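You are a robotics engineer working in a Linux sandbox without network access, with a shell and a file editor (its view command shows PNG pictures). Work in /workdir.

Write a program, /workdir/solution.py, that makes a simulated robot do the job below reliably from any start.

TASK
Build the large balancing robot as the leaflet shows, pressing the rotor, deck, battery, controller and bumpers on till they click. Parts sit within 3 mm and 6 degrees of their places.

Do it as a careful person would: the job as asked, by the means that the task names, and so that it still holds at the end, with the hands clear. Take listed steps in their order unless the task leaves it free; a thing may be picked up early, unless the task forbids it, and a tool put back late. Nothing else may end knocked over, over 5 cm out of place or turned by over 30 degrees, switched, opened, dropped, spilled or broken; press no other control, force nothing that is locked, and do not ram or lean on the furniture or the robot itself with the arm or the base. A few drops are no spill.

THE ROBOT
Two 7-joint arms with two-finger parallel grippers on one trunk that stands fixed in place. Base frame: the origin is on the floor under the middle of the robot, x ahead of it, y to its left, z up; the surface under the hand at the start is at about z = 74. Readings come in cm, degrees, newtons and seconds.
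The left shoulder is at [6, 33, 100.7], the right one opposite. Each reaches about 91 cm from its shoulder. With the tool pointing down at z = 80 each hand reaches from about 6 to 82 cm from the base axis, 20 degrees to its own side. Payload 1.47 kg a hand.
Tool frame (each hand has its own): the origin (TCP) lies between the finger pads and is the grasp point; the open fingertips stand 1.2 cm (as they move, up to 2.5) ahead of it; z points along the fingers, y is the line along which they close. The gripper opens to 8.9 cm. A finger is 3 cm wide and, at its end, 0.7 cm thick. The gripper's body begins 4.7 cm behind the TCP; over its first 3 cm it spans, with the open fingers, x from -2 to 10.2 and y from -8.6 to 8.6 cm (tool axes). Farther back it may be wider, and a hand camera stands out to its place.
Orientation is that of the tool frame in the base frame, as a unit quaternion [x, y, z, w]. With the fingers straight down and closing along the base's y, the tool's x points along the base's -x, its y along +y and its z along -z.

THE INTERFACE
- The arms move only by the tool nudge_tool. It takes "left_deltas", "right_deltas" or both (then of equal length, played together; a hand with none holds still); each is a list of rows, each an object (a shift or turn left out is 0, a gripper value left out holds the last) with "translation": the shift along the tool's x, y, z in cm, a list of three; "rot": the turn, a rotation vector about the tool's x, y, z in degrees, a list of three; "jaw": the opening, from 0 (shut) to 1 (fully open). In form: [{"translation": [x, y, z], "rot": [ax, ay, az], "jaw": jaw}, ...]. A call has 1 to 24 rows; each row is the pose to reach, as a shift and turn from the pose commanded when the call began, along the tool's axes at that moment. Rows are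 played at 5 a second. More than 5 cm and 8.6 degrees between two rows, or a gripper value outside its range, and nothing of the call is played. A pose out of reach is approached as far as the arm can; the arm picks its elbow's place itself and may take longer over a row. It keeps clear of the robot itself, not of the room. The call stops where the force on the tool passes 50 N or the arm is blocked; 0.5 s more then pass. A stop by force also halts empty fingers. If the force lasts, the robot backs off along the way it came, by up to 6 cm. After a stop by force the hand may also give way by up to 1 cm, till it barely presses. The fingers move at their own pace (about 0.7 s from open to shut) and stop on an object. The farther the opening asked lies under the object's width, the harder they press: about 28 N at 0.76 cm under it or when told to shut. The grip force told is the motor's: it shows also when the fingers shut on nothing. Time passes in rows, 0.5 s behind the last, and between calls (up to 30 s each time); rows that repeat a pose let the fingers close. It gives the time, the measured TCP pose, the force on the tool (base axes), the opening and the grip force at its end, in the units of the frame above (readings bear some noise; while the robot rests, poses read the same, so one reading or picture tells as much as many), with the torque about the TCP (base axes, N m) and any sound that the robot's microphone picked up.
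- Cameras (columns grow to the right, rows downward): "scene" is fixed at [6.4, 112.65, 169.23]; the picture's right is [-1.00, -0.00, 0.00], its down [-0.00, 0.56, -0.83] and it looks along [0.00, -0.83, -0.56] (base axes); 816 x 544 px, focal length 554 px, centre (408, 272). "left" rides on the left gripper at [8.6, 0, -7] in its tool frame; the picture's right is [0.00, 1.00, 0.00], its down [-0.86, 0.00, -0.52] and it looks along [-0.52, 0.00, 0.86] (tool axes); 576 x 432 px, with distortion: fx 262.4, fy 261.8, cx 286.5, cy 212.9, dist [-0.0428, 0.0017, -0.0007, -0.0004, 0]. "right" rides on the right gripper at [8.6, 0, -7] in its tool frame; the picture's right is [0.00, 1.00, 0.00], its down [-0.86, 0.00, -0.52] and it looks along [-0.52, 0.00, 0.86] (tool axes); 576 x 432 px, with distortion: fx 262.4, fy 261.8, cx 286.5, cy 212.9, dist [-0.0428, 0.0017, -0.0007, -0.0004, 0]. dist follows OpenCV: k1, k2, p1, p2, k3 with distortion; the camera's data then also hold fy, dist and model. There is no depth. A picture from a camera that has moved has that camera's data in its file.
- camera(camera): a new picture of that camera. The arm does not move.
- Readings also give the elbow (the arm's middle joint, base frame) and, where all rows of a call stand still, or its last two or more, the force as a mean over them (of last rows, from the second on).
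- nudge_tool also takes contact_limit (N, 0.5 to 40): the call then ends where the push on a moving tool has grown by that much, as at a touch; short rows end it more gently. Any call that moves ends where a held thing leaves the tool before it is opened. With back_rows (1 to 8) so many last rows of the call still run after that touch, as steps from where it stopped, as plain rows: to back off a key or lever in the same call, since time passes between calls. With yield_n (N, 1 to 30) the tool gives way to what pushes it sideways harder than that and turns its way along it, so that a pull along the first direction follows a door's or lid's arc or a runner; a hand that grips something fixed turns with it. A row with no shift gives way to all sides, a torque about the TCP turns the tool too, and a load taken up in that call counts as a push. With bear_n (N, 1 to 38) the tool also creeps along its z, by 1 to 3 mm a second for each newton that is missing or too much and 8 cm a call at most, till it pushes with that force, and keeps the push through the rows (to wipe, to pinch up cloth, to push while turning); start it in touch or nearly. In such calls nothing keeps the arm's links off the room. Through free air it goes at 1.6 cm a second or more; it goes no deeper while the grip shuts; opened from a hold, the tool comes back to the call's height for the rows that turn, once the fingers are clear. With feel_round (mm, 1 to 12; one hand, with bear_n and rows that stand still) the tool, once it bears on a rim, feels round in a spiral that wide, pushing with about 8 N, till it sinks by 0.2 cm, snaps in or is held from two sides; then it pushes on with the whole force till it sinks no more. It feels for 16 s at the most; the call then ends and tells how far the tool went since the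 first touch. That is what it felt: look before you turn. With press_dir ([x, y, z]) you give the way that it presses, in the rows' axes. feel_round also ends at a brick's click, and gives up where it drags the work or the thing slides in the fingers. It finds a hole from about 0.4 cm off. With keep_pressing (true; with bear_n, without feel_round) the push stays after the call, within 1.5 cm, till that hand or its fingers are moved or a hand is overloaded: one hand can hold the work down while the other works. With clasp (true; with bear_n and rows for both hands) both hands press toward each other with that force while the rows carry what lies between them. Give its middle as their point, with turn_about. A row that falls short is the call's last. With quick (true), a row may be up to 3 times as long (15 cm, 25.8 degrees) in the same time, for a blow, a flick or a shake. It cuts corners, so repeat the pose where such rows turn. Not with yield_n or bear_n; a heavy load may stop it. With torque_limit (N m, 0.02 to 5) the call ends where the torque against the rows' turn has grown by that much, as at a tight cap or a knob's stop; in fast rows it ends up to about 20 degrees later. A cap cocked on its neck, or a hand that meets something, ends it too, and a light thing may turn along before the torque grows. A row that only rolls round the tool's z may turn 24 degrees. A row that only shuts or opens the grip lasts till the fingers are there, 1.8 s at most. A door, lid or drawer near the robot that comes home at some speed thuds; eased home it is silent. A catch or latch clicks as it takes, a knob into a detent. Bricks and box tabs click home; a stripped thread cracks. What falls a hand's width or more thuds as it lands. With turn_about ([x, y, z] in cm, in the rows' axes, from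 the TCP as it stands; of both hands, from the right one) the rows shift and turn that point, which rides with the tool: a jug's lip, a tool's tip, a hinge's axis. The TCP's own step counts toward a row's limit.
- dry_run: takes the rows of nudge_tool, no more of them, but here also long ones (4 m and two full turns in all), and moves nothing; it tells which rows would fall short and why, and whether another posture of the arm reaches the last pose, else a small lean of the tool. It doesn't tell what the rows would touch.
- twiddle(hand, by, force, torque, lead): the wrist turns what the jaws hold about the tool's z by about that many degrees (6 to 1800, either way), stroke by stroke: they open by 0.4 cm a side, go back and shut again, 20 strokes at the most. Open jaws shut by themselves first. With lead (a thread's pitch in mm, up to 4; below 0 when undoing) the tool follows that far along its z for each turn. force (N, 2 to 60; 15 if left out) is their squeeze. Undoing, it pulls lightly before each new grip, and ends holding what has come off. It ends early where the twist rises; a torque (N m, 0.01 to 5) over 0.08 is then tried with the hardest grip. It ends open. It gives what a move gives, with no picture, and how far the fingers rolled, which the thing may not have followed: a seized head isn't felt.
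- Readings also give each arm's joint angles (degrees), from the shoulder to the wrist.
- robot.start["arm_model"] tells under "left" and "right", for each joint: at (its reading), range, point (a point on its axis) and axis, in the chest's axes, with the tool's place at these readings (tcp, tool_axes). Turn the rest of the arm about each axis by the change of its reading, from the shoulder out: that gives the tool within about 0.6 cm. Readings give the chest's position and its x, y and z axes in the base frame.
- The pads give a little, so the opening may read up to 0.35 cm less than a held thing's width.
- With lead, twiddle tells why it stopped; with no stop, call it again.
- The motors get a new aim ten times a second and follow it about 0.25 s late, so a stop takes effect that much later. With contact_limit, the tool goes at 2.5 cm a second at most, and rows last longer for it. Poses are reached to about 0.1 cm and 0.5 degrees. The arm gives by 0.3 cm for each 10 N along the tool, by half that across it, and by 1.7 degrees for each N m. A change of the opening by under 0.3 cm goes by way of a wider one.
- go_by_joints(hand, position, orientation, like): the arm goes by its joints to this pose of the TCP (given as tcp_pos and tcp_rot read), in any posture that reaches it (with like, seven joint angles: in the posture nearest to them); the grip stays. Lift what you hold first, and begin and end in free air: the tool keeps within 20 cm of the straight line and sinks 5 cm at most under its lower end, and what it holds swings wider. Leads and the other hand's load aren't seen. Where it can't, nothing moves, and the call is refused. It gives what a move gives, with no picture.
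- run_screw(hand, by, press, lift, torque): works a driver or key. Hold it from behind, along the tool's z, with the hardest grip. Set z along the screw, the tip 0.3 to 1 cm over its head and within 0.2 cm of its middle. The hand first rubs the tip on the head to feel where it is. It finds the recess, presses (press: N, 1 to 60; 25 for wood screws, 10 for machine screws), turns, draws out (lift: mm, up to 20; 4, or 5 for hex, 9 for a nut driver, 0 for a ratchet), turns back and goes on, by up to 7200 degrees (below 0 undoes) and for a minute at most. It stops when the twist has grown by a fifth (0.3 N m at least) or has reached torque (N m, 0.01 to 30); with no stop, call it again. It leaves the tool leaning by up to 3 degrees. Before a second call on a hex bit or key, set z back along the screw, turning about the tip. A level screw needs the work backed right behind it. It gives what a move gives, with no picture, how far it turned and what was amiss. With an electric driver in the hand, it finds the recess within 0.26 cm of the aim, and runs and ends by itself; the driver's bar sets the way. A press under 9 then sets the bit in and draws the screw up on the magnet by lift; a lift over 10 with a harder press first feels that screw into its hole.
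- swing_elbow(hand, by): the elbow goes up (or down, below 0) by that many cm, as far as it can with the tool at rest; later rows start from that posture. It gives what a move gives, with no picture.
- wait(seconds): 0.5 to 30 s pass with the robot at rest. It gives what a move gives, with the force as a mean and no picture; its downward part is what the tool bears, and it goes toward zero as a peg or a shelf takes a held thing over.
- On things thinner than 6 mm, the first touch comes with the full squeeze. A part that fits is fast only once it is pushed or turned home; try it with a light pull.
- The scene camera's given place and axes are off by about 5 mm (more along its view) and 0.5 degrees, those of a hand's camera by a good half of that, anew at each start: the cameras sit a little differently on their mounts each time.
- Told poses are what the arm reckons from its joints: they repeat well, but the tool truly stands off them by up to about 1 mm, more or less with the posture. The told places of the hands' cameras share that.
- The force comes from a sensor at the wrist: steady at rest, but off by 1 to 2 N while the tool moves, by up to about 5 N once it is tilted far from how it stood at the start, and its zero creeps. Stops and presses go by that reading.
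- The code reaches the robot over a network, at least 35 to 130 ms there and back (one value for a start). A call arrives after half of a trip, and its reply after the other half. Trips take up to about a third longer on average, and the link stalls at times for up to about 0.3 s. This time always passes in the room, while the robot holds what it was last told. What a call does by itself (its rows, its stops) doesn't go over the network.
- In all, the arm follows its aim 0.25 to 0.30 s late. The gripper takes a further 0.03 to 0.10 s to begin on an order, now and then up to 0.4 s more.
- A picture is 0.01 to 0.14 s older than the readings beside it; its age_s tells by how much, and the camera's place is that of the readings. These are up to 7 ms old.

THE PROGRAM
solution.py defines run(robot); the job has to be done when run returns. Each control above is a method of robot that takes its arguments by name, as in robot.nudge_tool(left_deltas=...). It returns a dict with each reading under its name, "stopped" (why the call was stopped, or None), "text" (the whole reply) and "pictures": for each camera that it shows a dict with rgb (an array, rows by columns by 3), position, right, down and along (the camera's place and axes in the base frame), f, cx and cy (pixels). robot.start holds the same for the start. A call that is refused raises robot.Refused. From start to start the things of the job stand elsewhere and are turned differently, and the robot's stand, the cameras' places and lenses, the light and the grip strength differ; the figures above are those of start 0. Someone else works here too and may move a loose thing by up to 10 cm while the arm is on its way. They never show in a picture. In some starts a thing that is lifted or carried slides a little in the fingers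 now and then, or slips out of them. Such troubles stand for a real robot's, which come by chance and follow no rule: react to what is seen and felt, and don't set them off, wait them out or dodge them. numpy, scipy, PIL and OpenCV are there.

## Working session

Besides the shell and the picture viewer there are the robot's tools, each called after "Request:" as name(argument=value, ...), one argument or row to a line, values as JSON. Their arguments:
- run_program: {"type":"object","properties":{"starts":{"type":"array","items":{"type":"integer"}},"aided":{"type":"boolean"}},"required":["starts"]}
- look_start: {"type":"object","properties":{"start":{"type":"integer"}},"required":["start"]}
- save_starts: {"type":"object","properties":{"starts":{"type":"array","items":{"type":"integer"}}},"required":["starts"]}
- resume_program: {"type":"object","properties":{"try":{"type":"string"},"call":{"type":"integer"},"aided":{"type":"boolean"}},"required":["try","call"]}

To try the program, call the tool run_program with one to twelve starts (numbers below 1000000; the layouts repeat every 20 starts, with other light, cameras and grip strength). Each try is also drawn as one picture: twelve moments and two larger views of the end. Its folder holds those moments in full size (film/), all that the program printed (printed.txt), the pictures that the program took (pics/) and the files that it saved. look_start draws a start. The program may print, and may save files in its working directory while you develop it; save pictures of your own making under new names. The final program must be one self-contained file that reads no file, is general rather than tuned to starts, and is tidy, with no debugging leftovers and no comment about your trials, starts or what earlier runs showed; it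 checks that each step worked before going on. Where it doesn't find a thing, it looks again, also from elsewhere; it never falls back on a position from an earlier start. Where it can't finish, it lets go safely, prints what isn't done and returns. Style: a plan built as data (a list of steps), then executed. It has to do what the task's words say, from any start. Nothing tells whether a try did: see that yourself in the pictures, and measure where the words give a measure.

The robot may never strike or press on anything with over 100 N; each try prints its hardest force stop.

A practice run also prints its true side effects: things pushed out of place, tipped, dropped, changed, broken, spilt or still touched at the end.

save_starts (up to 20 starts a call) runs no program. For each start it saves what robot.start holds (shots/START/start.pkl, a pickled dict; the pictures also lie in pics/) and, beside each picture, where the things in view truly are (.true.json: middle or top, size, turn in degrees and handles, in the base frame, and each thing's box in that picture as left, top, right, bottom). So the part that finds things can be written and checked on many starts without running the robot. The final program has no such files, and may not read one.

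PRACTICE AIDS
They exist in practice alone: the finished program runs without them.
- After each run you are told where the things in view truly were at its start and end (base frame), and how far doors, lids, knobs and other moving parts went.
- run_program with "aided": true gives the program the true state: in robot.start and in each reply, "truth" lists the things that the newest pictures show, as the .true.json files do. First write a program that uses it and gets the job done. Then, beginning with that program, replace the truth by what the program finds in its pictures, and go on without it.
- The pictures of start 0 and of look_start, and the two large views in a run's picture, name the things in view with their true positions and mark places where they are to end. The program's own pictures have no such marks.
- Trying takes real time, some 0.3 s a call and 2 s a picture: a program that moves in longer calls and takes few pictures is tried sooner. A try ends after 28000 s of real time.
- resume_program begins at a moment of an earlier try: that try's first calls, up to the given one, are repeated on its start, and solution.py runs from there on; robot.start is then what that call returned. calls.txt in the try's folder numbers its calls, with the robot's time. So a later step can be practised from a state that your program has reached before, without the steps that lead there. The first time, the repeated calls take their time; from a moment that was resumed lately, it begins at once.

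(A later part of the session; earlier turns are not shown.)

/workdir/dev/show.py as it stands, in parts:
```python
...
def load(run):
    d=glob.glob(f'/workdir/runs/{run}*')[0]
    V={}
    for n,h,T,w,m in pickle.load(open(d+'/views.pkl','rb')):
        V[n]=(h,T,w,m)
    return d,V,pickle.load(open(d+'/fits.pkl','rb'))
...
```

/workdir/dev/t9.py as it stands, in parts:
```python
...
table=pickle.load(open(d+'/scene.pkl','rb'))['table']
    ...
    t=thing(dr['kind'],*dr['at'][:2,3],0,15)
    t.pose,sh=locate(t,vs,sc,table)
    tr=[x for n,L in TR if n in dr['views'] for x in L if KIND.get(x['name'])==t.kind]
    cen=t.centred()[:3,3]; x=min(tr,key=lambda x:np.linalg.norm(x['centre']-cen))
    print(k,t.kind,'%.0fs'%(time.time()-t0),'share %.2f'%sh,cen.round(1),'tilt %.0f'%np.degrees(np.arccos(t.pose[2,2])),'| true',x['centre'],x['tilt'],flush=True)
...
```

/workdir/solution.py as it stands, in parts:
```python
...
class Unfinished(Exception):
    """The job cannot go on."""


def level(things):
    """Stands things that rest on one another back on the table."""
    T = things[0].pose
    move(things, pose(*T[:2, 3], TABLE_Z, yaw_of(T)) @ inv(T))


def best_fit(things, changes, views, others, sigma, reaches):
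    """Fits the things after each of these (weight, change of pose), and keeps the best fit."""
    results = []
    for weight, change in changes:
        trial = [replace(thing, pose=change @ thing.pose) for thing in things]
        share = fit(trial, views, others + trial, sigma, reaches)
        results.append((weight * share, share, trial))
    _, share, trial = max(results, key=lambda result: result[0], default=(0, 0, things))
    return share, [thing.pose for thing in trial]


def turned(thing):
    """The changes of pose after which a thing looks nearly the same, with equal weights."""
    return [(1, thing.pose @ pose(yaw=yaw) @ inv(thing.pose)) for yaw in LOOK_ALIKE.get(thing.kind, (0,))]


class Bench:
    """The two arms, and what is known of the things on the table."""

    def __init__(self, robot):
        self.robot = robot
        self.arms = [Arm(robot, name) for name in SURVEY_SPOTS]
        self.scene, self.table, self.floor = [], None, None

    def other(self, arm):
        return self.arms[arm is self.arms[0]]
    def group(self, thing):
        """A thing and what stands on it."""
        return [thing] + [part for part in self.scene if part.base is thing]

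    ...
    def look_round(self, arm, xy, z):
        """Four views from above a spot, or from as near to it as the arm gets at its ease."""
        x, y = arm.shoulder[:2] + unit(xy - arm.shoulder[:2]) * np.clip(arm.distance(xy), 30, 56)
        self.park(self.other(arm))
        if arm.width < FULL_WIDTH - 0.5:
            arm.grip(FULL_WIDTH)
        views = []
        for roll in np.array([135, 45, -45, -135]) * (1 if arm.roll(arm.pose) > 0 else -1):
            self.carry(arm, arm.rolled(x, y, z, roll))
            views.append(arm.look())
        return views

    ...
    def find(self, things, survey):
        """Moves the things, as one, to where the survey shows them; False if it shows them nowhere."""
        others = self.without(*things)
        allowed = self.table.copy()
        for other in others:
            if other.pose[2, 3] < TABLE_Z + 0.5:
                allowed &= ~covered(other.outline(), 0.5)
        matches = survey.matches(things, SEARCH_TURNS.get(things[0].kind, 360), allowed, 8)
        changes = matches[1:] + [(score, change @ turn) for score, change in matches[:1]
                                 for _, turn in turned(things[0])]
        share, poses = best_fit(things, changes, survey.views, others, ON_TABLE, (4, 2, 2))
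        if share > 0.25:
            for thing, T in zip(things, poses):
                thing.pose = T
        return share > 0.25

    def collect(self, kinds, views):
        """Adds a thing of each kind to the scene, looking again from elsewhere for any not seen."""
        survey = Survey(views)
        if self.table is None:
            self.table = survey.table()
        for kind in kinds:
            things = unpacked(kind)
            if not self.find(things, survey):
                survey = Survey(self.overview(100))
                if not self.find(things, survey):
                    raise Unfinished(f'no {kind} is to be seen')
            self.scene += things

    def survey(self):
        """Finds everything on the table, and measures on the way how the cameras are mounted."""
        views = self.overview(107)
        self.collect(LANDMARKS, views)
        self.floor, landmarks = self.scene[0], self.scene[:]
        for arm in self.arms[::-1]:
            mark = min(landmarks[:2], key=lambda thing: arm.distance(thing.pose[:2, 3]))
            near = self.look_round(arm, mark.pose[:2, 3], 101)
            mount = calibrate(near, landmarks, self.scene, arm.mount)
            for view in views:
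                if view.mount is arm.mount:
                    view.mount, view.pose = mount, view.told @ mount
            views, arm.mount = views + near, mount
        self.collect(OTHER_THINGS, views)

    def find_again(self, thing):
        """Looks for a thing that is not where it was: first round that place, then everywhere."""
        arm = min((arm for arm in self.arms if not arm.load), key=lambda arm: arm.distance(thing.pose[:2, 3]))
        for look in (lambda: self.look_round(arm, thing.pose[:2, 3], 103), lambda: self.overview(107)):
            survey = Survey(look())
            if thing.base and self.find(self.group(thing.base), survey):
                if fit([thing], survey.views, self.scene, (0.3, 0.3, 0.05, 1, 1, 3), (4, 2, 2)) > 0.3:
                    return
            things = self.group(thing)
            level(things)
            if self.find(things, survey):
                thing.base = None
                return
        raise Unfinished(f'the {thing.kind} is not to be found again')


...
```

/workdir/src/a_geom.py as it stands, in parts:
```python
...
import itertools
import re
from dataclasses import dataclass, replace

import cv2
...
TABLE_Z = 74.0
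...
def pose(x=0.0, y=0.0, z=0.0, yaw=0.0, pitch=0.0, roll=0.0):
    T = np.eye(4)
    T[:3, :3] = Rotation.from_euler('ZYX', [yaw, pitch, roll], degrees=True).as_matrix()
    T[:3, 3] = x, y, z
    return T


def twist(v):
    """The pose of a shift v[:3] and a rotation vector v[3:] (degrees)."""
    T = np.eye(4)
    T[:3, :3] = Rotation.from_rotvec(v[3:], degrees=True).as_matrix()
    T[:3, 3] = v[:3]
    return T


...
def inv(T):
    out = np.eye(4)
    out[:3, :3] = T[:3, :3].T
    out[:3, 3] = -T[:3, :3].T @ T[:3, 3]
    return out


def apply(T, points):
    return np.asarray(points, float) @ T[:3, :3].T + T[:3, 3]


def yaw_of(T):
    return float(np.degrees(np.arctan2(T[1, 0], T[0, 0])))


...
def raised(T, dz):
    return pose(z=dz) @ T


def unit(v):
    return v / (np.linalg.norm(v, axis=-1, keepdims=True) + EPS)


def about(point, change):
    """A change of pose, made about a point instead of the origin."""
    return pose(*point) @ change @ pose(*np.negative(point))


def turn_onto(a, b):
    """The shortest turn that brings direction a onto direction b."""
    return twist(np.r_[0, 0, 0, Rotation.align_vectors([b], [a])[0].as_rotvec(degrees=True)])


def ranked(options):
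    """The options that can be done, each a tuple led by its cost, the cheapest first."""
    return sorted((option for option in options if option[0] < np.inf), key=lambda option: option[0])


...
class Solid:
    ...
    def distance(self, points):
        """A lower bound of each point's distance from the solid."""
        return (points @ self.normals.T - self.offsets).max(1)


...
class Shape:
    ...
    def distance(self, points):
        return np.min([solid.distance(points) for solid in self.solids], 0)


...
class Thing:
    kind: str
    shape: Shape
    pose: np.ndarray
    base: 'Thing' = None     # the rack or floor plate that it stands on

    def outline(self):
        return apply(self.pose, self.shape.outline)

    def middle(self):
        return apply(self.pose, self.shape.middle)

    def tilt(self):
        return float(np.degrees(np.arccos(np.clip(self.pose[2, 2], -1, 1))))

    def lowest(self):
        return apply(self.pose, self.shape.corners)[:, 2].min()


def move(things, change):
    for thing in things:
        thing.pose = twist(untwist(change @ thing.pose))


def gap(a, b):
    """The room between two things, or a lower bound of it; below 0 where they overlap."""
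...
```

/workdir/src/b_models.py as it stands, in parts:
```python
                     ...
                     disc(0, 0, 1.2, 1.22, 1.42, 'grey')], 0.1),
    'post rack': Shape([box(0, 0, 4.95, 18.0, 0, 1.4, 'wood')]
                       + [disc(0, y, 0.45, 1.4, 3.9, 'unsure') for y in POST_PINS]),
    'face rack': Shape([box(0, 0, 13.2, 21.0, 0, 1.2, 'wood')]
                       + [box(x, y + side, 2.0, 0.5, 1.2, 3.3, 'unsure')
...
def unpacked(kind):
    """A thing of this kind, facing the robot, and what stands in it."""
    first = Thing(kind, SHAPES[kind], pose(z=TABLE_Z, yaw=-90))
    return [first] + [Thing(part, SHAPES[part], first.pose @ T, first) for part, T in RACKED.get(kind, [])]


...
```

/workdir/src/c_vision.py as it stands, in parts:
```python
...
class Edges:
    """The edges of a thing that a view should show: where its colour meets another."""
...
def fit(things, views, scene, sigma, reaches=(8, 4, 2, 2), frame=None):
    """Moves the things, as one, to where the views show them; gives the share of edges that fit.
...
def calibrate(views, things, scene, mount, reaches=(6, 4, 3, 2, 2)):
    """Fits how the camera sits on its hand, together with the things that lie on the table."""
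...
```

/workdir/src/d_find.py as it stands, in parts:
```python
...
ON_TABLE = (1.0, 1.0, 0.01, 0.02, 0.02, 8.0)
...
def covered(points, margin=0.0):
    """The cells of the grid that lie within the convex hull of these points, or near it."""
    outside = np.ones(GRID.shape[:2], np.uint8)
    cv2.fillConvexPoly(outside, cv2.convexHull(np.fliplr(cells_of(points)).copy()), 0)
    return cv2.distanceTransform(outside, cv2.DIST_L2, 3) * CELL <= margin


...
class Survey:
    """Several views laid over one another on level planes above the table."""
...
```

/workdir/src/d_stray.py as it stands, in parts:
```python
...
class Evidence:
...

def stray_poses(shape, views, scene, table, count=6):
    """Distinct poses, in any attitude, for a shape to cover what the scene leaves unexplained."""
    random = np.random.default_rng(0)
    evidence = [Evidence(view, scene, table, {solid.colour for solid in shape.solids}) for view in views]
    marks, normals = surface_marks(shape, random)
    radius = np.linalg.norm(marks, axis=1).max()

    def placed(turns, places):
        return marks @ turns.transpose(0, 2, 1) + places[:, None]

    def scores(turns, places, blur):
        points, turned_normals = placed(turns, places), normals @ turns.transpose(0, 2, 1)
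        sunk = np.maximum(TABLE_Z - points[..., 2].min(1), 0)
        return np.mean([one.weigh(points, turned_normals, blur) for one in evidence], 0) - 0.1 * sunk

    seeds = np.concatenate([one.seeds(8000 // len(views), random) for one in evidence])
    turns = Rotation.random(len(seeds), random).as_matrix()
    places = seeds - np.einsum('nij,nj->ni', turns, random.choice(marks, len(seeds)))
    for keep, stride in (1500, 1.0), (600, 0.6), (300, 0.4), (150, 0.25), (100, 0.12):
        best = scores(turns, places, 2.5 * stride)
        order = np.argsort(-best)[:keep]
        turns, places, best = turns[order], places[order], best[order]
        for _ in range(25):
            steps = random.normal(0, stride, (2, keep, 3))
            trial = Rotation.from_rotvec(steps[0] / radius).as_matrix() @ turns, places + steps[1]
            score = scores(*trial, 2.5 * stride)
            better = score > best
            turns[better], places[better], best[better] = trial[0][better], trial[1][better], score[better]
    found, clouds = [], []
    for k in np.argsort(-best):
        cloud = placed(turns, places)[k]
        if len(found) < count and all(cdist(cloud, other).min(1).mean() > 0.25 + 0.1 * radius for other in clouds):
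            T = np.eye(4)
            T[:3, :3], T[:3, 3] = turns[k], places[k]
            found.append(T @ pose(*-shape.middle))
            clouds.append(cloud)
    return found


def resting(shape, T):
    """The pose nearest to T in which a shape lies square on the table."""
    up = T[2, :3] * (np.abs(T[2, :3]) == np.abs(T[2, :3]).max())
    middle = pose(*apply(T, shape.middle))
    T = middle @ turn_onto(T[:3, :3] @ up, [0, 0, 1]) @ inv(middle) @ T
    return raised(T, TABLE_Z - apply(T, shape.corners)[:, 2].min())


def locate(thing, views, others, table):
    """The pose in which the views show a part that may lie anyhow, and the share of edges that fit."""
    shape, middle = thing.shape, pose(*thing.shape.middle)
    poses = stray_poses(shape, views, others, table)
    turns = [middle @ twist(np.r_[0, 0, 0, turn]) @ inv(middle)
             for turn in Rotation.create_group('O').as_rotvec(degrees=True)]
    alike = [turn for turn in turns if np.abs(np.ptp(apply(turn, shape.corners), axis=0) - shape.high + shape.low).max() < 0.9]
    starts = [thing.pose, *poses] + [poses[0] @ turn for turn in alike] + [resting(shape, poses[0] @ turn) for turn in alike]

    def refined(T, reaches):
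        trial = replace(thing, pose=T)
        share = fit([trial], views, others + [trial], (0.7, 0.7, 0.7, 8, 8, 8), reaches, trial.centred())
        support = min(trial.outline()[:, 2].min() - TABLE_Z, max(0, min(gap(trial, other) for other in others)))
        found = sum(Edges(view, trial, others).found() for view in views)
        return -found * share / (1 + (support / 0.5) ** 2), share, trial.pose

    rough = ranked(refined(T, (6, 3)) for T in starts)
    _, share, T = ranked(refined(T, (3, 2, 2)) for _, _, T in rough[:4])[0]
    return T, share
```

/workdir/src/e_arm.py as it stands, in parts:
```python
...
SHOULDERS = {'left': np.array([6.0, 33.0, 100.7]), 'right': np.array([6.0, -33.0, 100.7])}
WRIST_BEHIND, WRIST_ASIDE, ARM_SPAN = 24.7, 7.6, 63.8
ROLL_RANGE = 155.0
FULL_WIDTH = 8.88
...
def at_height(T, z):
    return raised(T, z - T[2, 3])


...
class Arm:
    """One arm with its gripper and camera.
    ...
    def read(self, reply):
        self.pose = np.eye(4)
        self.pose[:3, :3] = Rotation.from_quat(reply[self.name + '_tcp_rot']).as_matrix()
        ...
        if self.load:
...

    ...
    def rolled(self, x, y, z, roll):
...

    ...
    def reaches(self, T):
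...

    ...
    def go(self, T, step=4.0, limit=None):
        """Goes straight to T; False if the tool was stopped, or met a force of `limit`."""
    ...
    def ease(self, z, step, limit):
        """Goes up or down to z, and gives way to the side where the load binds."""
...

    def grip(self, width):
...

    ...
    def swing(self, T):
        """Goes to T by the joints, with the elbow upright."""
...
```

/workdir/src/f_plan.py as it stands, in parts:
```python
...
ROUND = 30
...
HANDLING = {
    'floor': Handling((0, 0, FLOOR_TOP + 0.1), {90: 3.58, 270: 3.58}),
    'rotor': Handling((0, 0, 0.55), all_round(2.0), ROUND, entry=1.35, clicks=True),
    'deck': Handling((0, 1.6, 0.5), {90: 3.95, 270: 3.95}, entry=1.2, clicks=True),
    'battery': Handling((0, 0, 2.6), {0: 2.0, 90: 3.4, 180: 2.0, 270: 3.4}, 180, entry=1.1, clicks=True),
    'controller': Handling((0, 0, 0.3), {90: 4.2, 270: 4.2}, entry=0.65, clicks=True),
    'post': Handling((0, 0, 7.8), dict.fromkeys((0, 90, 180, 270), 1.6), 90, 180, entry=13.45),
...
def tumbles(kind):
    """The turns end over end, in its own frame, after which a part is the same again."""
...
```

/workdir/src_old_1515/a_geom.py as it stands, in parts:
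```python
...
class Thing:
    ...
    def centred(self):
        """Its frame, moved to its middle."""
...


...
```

```bash
cd /workdir; sed -i "s/Handling((0, 0, 2.6), {0: 2.0/Handling((0, 0, 3.6), {0: 2.0/" src/f_plan.py; sed -i "s/24.7, 7.6, 63.8/24.7, 7.6, 63.3/" src/e_arm.py
python - <<'E'
p='/workdir/src/d_stray.py'; s=open(p).read()
s=s.replace('''        best = scores(turns, places, 2.5 * stride)
        order = np.argsort(-best)[:keep]
        turns, places, best = turns[order], places[order], best[order]
''','''        best = scores(turns, places, 2.5 * stride)
        order = spread_out(np.argsort(-best), places, keep)
        turns, places, best = turns[order], places[order], best[order]
''')
s=s.replace("steps = random.normal(0, stride, (2, keep, 3))","steps = random.normal(0, stride, (2, len(best), 3))")
s=s.replace('''def stray_poses(shape, views, scene, table, count=6):''','''def spread_out(order, places, count):
    """The first `count` in this order, but no more than a quarter of them from one neighbourhood."""
    chosen, taken = [], Counter()
    for k in order:
        cell = tuple(np.floor(places[k, :2] / 10))
        taken[cell] += 1
        if taken[cell] <= count / 4:
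            chosen.append(k)
    return chosen[:count]


def stray_poses(shape, views, scene, table, count=8):''')
s=s.replace('''    found, clouds = [], []
    for k in np.argsort(-best):
        cloud = placed(turns, places)[k]
        if len(found) < count and all(cdist(cloud, other).min(1).mean() > 0.25 + 0.1 * radius for other in clouds):
            T = np.eye(4)
            T[:3, :3], T[:3, 3] = turns[k], places[k]
            found.append(T @ pose(*-shape.middle))
            clouds.append(cloud)
    return found
''','''    found, clouds = [], placed(turns, places)
    for k in np.argsort(-best):
        if all(cdist(clouds[k], clouds[other]).min(1).mean() > 0.25 + 0.1 * radius for other in found):
            found.append(k)
    return [twist(np.r_[places[k], Rotation.from_matrix(turns[k]).as_rotvec(degrees=True)]) @ pose(*-shape.middle)
            for k in spread_out(found, places, count)]
''')
i=s.index('def resting(')
s=s[:i]+'''def resting(shape, T):
    """The pose nearest to T in which a shape lies square on the table."""
    up = T[2, :3] * (np.abs(T[2, :3]) == np.abs(T[2, :3]).max())
    T = about(apply(T, shape.middle), turn_onto(T[:3, :3] @ up, [0, 0, 1])) @ T
    return raised(T, TABLE_Z - apply(T, shape.corners)[:, 2].min())


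def attitudes(shape, T):
    """The poses in which a shape takes up about the same room as at T, and those laid on the table."""
    turns = [about(shape.middle, twist(np.r_[0, 0, 0, turn]))
             for turn in Rotation.create_group('O').as_rotvec(degrees=True)]
    poses = [T @ turn for turn in turns
             if np.abs(np.ptp(apply(turn, shape.corners), axis=0) - (shape.high - shape.low)).max() < 0.9]
    return poses + [resting(shape, one) for one in poses]


def locate(thing, guesses, views, others):
    """The pose in which the views show a part that may lie anyhow, and the share of edges that fit."""
    def refined(T, reaches):
        trial = replace(thing, pose=T)
        share = fit([trial], views, others + [trial], (0.7, 0.7, 0.7, 8, 8, 8), reaches, pose(*trial.middle()))
        support = min(trial.lowest() - TABLE_Z, max(0, min(gap(trial, other) for other in others)))
        found = sum(Edges(view, trial, others).found() for view in views)
        return -found * share / (1 + (support / 0.5) ** 2), share, trial.pose

    rough = ranked(refined(T, (6, 3)) for T in guesses)
    rough = ranked(rough + [refined(T, (6, 3)) for T in attitudes(thing.shape, rough[0][2])])
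    _, share, T = ranked(refined(T, (3, 2, 2)) for _, _, T in rough[:4])[0]
    return T, share
'''
open(p,'w').write(s)
p='/workdir/src/a_geom.py'; s=open(p).read()
s=s.replace("import re\n","import re\nfrom collections import Counter\n")
open(p,'w').write(s)
p='/workdir/dev/t9.py'; s=open(p).read()
s=s.replace("t.pose,sh=locate(t,vs,sc,table)","t.pose,sh=locate(t,stray_poses(t.shape,vs,sc,table),vs,sc)").replace("t.centred()[:3,3]","t.middle()")
open(p,'w').write(s)
E
cat > src/g_bench.py <<'E'


# ---------------------------------------------------------------- keeping track of the table

CLEAR_Z = TABLE_Z + 16.5
SURVEY_SPOTS = {'right': (47, -24), 'left': (46, 30)}
LANDMARKS = ['floor', 'top', 'deck', 'rotor']
OTHER_THINGS = ['face rack', 'post rack', 'leaflet', 'battery', 'controller'] + 4 * ['bumper']
SEARCH_TURNS = {'leaflet': 90, 'post rack': 180, 'top': 90, 'battery': 180, 'rotor': 15, 'bumper': 15}
LOOK_ALIKE = {'floor': (0, 90, 180, 270), 'deck': (0, 180), 'controller': (0, 180)}
HAND_ENDS = np.array([[x, y, 2.5] for x in (-1.5, 1.5) for y in (-5, 5)] + [[11.2, 0, -6.1]])
SEEN, WELL_SEEN = 0.3, 0.5


class Unfinished(Exception):
    """The job cannot go on."""


def level(things):
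    """Stands things that rest on one another back on the table."""
    T = things[0].pose
    move(things, pose(*T[:2, 3], TABLE_Z, yaw_of(T)) @ inv(T))


def best_fit(things, changes, views, others, sigma, reaches):
    """Fits the things after each of these (weight, change of pose), and keeps the best fit."""
    results = []
    for weight, change in changes:
        trial = [replace(thing, pose=change @ thing.pose) for thing in things]
        share = fit(trial, views, others + trial, sigma, reaches)
        results.append((weight * share, share, trial))
    _, share, trial = max(results, key=lambda result: result[0], default=(0, 0, things))
    return share, [thing.pose for thing in trial]


def turned(thing):
    """The changes of pose after which a thing looks nearly the same, with equal weights."""
    return [(1, thing.pose @ pose(yaw=yaw) @ inv(thing.pose)) for yaw in LOOK_ALIKE.get(thing.kind, (0,))]


def straighten(thing):
    """Names the most upright of a part's like ends its top, and lays it square if it nearly lies so."""
    T = max((thing.pose @ tumble for tumble in tumbles(thing.kind)), key=lambda T: T[2, 2])
    if HANDLING[thing.kind].turns == ROUND:
        T = T @ pose(yaw=np.degrees(np.arctan2(-T[2, 0], T[2, 1])))
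    flat = resting(thing.shape, T)
    lies_square = np.abs(apply(flat, thing.shape.corners) - apply(T, thing.shape.corners)).max() < 0.25
    thing.pose = flat if lies_square else T


class Bench:
    """The two arms, and what is known of the things on the table."""

    def __init__(self, robot):
        self.arms = right, left = [Arm(robot, name) for name in SURVEY_SPOTS]
        right.partner, left.partner = left, right
        self.scene, self.table, self.floor = [], None, None

    def group(self, thing):
        """A thing and what stands on it."""
        return [thing] + [part for part in self.scene if part.base is thing]

    def without(self, *things):
        return [thing for thing in self.scene if thing not in things]

    def holder(self):
        return next((arm for arm in self.arms if arm.load), None)

    def passing_height(self, arm, T):
        """The TCP's height at which the hand and its load clear all that stands on the way to T."""
        ends = np.r_[HAND_ENDS, apply(arm.hold, arm.load.shape.corners)] if arm.load else HAND_ENDS
        ends = np.r_[ends @ arm.pose[:3, :3].T, ends @ T[:3, :3].T]
        hang = -ends[:, 2].min()
        radius = np.linalg.norm(ends[ends[:, 2] < 0, :2], axis=1).max()
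        way = arm.way(T)
        points = np.concatenate([[[*way[0], TABLE_Z]]] + [thing.outline() for thing in self.without(arm.load)])
        apart = cdist(points[:, :2], way).min(1)
        return max(CLEAR_Z + hang, points[apart < radius + 3, 2].max() + hang + 1, points[apart < 14, 2].max() - 3)

    def carry(self, arm, T):
        """Takes the tool up, and across to above T, with room for a load to hang lower than it did."""
        height = self.passing_height(arm, T)
        if arm.load:
            height += next((spare for spare in (3, 2, 1) if arm.reaches(at_height(T, height + spare))), 0)
        if arm.pose[2, 3] < height - 0.5:
            arm.go(at_height(arm.pose, height))
        arm.swing(at_height(T, max(height, T[2, 3])))

    def park(self, arm):
        T = arm.rolled(32, 52 * np.sign(arm.shoulder[1]), 106, 0)
        if np.linalg.norm(T[:2, 3] - arm.pose[:2, 3]) > 1:
            self.carry(arm, T)

    def travel(self, arm, T):
        self.park(arm.partner)
        self.carry(arm, T)

    def look_round(self, arm, xy, z):
        """Four views from above a spot, or from as near to it as the arm gets at its ease."""
        x, y = arm.shoulder[:2] + unit(xy - arm.shoulder[:2]) * np.clip(arm.distance(xy), 30, 56 + (107 - z) / 2)
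        self.park(arm.partner)
        views = []
        for roll in np.array([135, 45, -45, -135]) * (1 if arm.roll(arm.pose) > 0 else -1):
            self.carry(arm, arm.rolled(x, y, z, roll))
            if arm.width < FULL_WIDTH - 0.5:
                arm.grip(FULL_WIDTH)
            views.append(arm.look())
        return views

    def look_at(self, xy, z):
        return self.look_round(min((arm for arm in self.arms if not arm.load), key=lambda arm: arm.distance(xy)), xy, z)

    def overview(self, height):
        return [view for arm in self.arms if not arm.load
                for view in self.look_round(arm, np.array(SURVEY_SPOTS[arm.name], float), height)]

    def find(self, things, survey, least=0.25):
        """Moves the things, as one, to where the survey shows them; False if it shows them nowhere."""
        others = self.without(*things)
        allowed = self.table.copy()
        for other in others:
            if other.pose[2, 3] < TABLE_Z + 0.5:
                allowed &= ~covered(other.outline(), 0.5)
        matches = survey.matches(things, SEARCH_TURNS.get(things[0].kind, 360), allowed, 8)
        changes = matches[1:] + [(score, change @ turn) for score, change in matches[:1]
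                                 for _, turn in turned(things[0])]
        share, poses = best_fit(things, changes, survey.views, others, ON_TABLE, (4, 2, 2))
        if share > least:
            for thing, T in zip(things, poses):
                thing.pose = T
        return share > least

    def collect(self, kinds, views):
        """Adds a thing of each kind to the scene, looking again from elsewhere for any not seen."""
        survey = Survey(views)
        if self.table is None:
            self.table = survey.table()
        for kind in kinds:
            things = unpacked(kind)
            if not self.find(things, survey):
                survey = Survey(self.overview(100))
                if not self.find(things, survey):
                    raise Unfinished(f'no {kind} is to be seen')
            self.scene += things

    def survey(self):
        """Finds everything on the table, and measures on the way how the cameras are mounted."""
        views = self.overview(107)
        self.collect(LANDMARKS, views)
        self.floor, landmarks = self.scene[0], self.scene[:]
        for arm in self.arms[::-1]:
            mark = min(landmarks[:2], key=lambda thing: arm.distance(thing.pose[:2, 3]))
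            near = self.look_round(arm, mark.pose[:2, 3], 101)
            mount = calibrate(near, landmarks, self.scene, arm.mount)
            for view in views:
                if view.mount is arm.mount:
                    view.mount, view.pose = mount, view.told @ mount
            views, arm.mount = views + near, mount
        self.collect(OTHER_THINGS, views)

    def refit(self, thing, survey, lost):
        """Brings a thing that stands on the table up to date; False if the survey does not show it."""
        things = [one for one in self.group(thing) if one is thing or one is not lost]
        others = self.without(lost, *things)
        if sum(len(Edges(view, one, others)) for view in survey.views for one in things) < 40:
            return False
        share, poses = best_fit(things, [(1, np.eye(4))], survey.views, others, ON_TABLE, (8, 4, 2, 2))
        if share < WELL_SEEN:
            before = thing.pose
            if self.find(self.group(thing), survey, max(0.4, share + 0.2)):
                if np.linalg.norm(thing.pose[:2, 3] - before[:2, 3]) < 15 or thing is lost:
                    return True
                move(self.group(thing), before @ inv(thing.pose))
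        if share > SEEN:
            move(self.group(thing), poses[0] @ inv(thing.pose))
        return share > SEEN

    def trace(self, part, views):
        """Looks for a part in any attitude, then again from close by; False if it is not found."""
        others = self.without(part)
        guesses = [part.pose, part.origin, *stray_poses(part.shape, views, others, self.table)]
        T, share = locate(part, guesses, views, others)
        if share > SEEN:
            near = self.look_at(apply(T, part.shape.middle)[:2], 96)
            T, share = locate(part, [T, *stray_poses(part.shape, near, others, self.table)], near, others)
        if share > WELL_SEEN:
            part.pose, part.base = T, None
            straighten(part)
        return share > WELL_SEEN

    def find_again(self, thing):
        """Looks for a thing that is not where it was: first round that place, then everywhere."""
        place = thing.middle()[:2]
        for look in (lambda: self.look_at(place, 104), lambda: self.overview(107), lambda: self.overview(98)):
            survey = Survey(look())
            for other in self.without(thing):
                if other.base is None and other.tilt() < 1 and abs(other.pose[2, 3] - TABLE_Z) < 0.3:
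                    self.refit(other, survey, thing)
            if self.refit(thing, survey, thing) if thing is self.floor else self.trace(thing, survey.views):
                return
        raise Unfinished(f'the {thing.kind} is not to be found again')
E
python - <<'E'
p='/workdir/src/a_geom.py'; s=open(p).read()
s=s.replace("""    base: 'Thing' = None     # the rack or floor plate that it stands on
""","""    base: 'Thing' = None         # the rack or floor plate that it stands on
    origin: np.ndarray = None    # the pose from which it was last picked up
""")
open(p,'w').write(s)
E
cd dev; (python t9.py 016_start0 > /tmp/a0.txt 2>&1; python t9.py 016_start6 > /tmp/a6.txt 2>&1) & cd /workdir/dev; python t9.py 016_start2 > /tmp/a2.txt 2>&1; wait; cat /tmp/a0.txt /tmp/a2.txt /tmp/a6.txt
```

```text
0 drive face 21s share 0.77 [53.5 39.8 81.3] tilt 2 | true [53.5, 39.8, 81.2] 2
1 drive face 21s share 0.80 [47.1 33.  80.7] tilt 90 | true [47.1, 33.0, 80.8] 17
2 post 18s share 0.94 [47.7 18.3 81.5] tilt 180 | true [47.6, 18.3, 81.4] 0
3 battery 8s share 0.43 [ 55.4 -11.5  78.1] tilt 39 | true [54.3, -12.0, 77.6] 0
4 bumper 12s share 0.79 [ 47.2 -41.4  74.6] tilt 3 | true [42.4, -29.0, 74.7] 0
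5 bumper 11s share 0.82 [ 47.4 -16.6  74.5] tilt 1 | true [47.4, -16.6, 74.7] 0
6 bumper 13s share 0.71 [ 34.  -13.1  74.6] tilt 173 | true [47.4, -16.6, 74.7] 0
7 deck 7s share 0.38 [40.  -7.  75.2] tilt 5 | true [42.3, -6.7, 75.1] 4
8 controller 13s share 0.90 [ 38.4 -21.1  74.7] tilt 165 | true [38.4, -21.2, 74.8] 166
9 rotor 13s share 0.61 [35.7 -7.8 75.1] tilt 1 | true [35.7, -7.7, 75.0] 5
10 top 20s share 0.90 [ 51.6 -17.9  75. ] tilt 0 | true [51.5, -17.9, 74.9] 0
0 drive face 26s share 0.78 [36.4 12.7 81.5] tilt 90 | true [36.4, 12.7, 81.5] 9
1 drive face 27s share 0.76 [41.1 25.7 83.6] tilt 141 | true [41.1, 25.7, 83.6] 52
2 plain face 22s share 0.67 [43.6 21.4 81.3] tilt 13 | true [43.6, 21.5, 81.3] 13
3 post 13s share 0.81 [50.6 21.3 81.4] tilt 0 | true [50.6, 21.4, 81.4] 0
4 post 18s share 0.91 [47.2 20.1 83.4] tilt 162 | true [47.2, 20.2, 83.5] 18
5 battery 14s share 0.80 [36.3 -1.6 76.6] tilt 87 | true [36.4, -1.5, 76.6] 90
6 bumper 13s share 0.80 [46.5 -7.8 74.6] tilt 4 | true [46.6, -7.8, 74.7] 0
7 bumper 10s share 0.81 [43.7  7.6 75.2] tilt 96 | true [43.7, 7.7, 75.1] 85
8 bumper 11s share 0.83 [ 32.9 -14.1  75.1] tilt 11 | true [33.0, -14.0, 75.1] 24
9 deck 10s share 0.88 [53.4 10.1 74.8] tilt 1 | true [53.5, 10.1, 74.8] 0
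10 controller 7s share 0.75 [ 37.1 -30.4  75.1] tilt 1 | true [37.1, -30.3, 75.0] 0
11 rotor 9s share 0.87 [ 29.6 -11.3  74.7] tilt 1 | true [29.7, -11.2, 74.7] 0
12 top 16s share 0.97 [ 48.2 -18.7  75.1] tilt 0 | true [48.2, -18.7, 74.9] 0
0 drive face 19s share 0.71 [41.4 22.7 81.7] tilt 91 | true [41.3, 22.7, 81.6] 3
1 drive face 24s share 0.85 [38.6 40.9 82.2] tilt 31 | true [38.5, 41.0, 82.3] 31
2 battery 6s share 0.79 [34.6 17.9 75.7] tilt 90 | true [34.5, 18.0, 75.7] 90
3 bumper 7s share 0.82 [55.1 -6.4 75.1] tilt 86 | true [60.5, -26.7, 74.7] 0
4 bumper 7s share 0.76 [32.6  5.5 74.6] tilt 2 | true [32.5, 5.6, 74.7] 0
5 bumper 7s share 0.75 [30.   0.6 75. ] tilt 87 | true [32.5, 5.6, 74.7] 0
6 deck 5s share 0.85 [ 41.  -24.7  75. ] tilt 4 | true [40.9, -24.7, 75.0] 3
7 controller 7s share 0.96 [ 68.9 -27.5  74.7] tilt 165 | true [68.8, -27.5, 74.8] 166
8 rotor 5s share 0.84 [39.6  3.3 75.9] tilt 19 | true [39.6, 3.3, 76.0] 20
9 top 13s share 0.98 [ 47.2 -16.1  75.3] tilt 2 | true [47.2, -16.1, 75.2] 2
```

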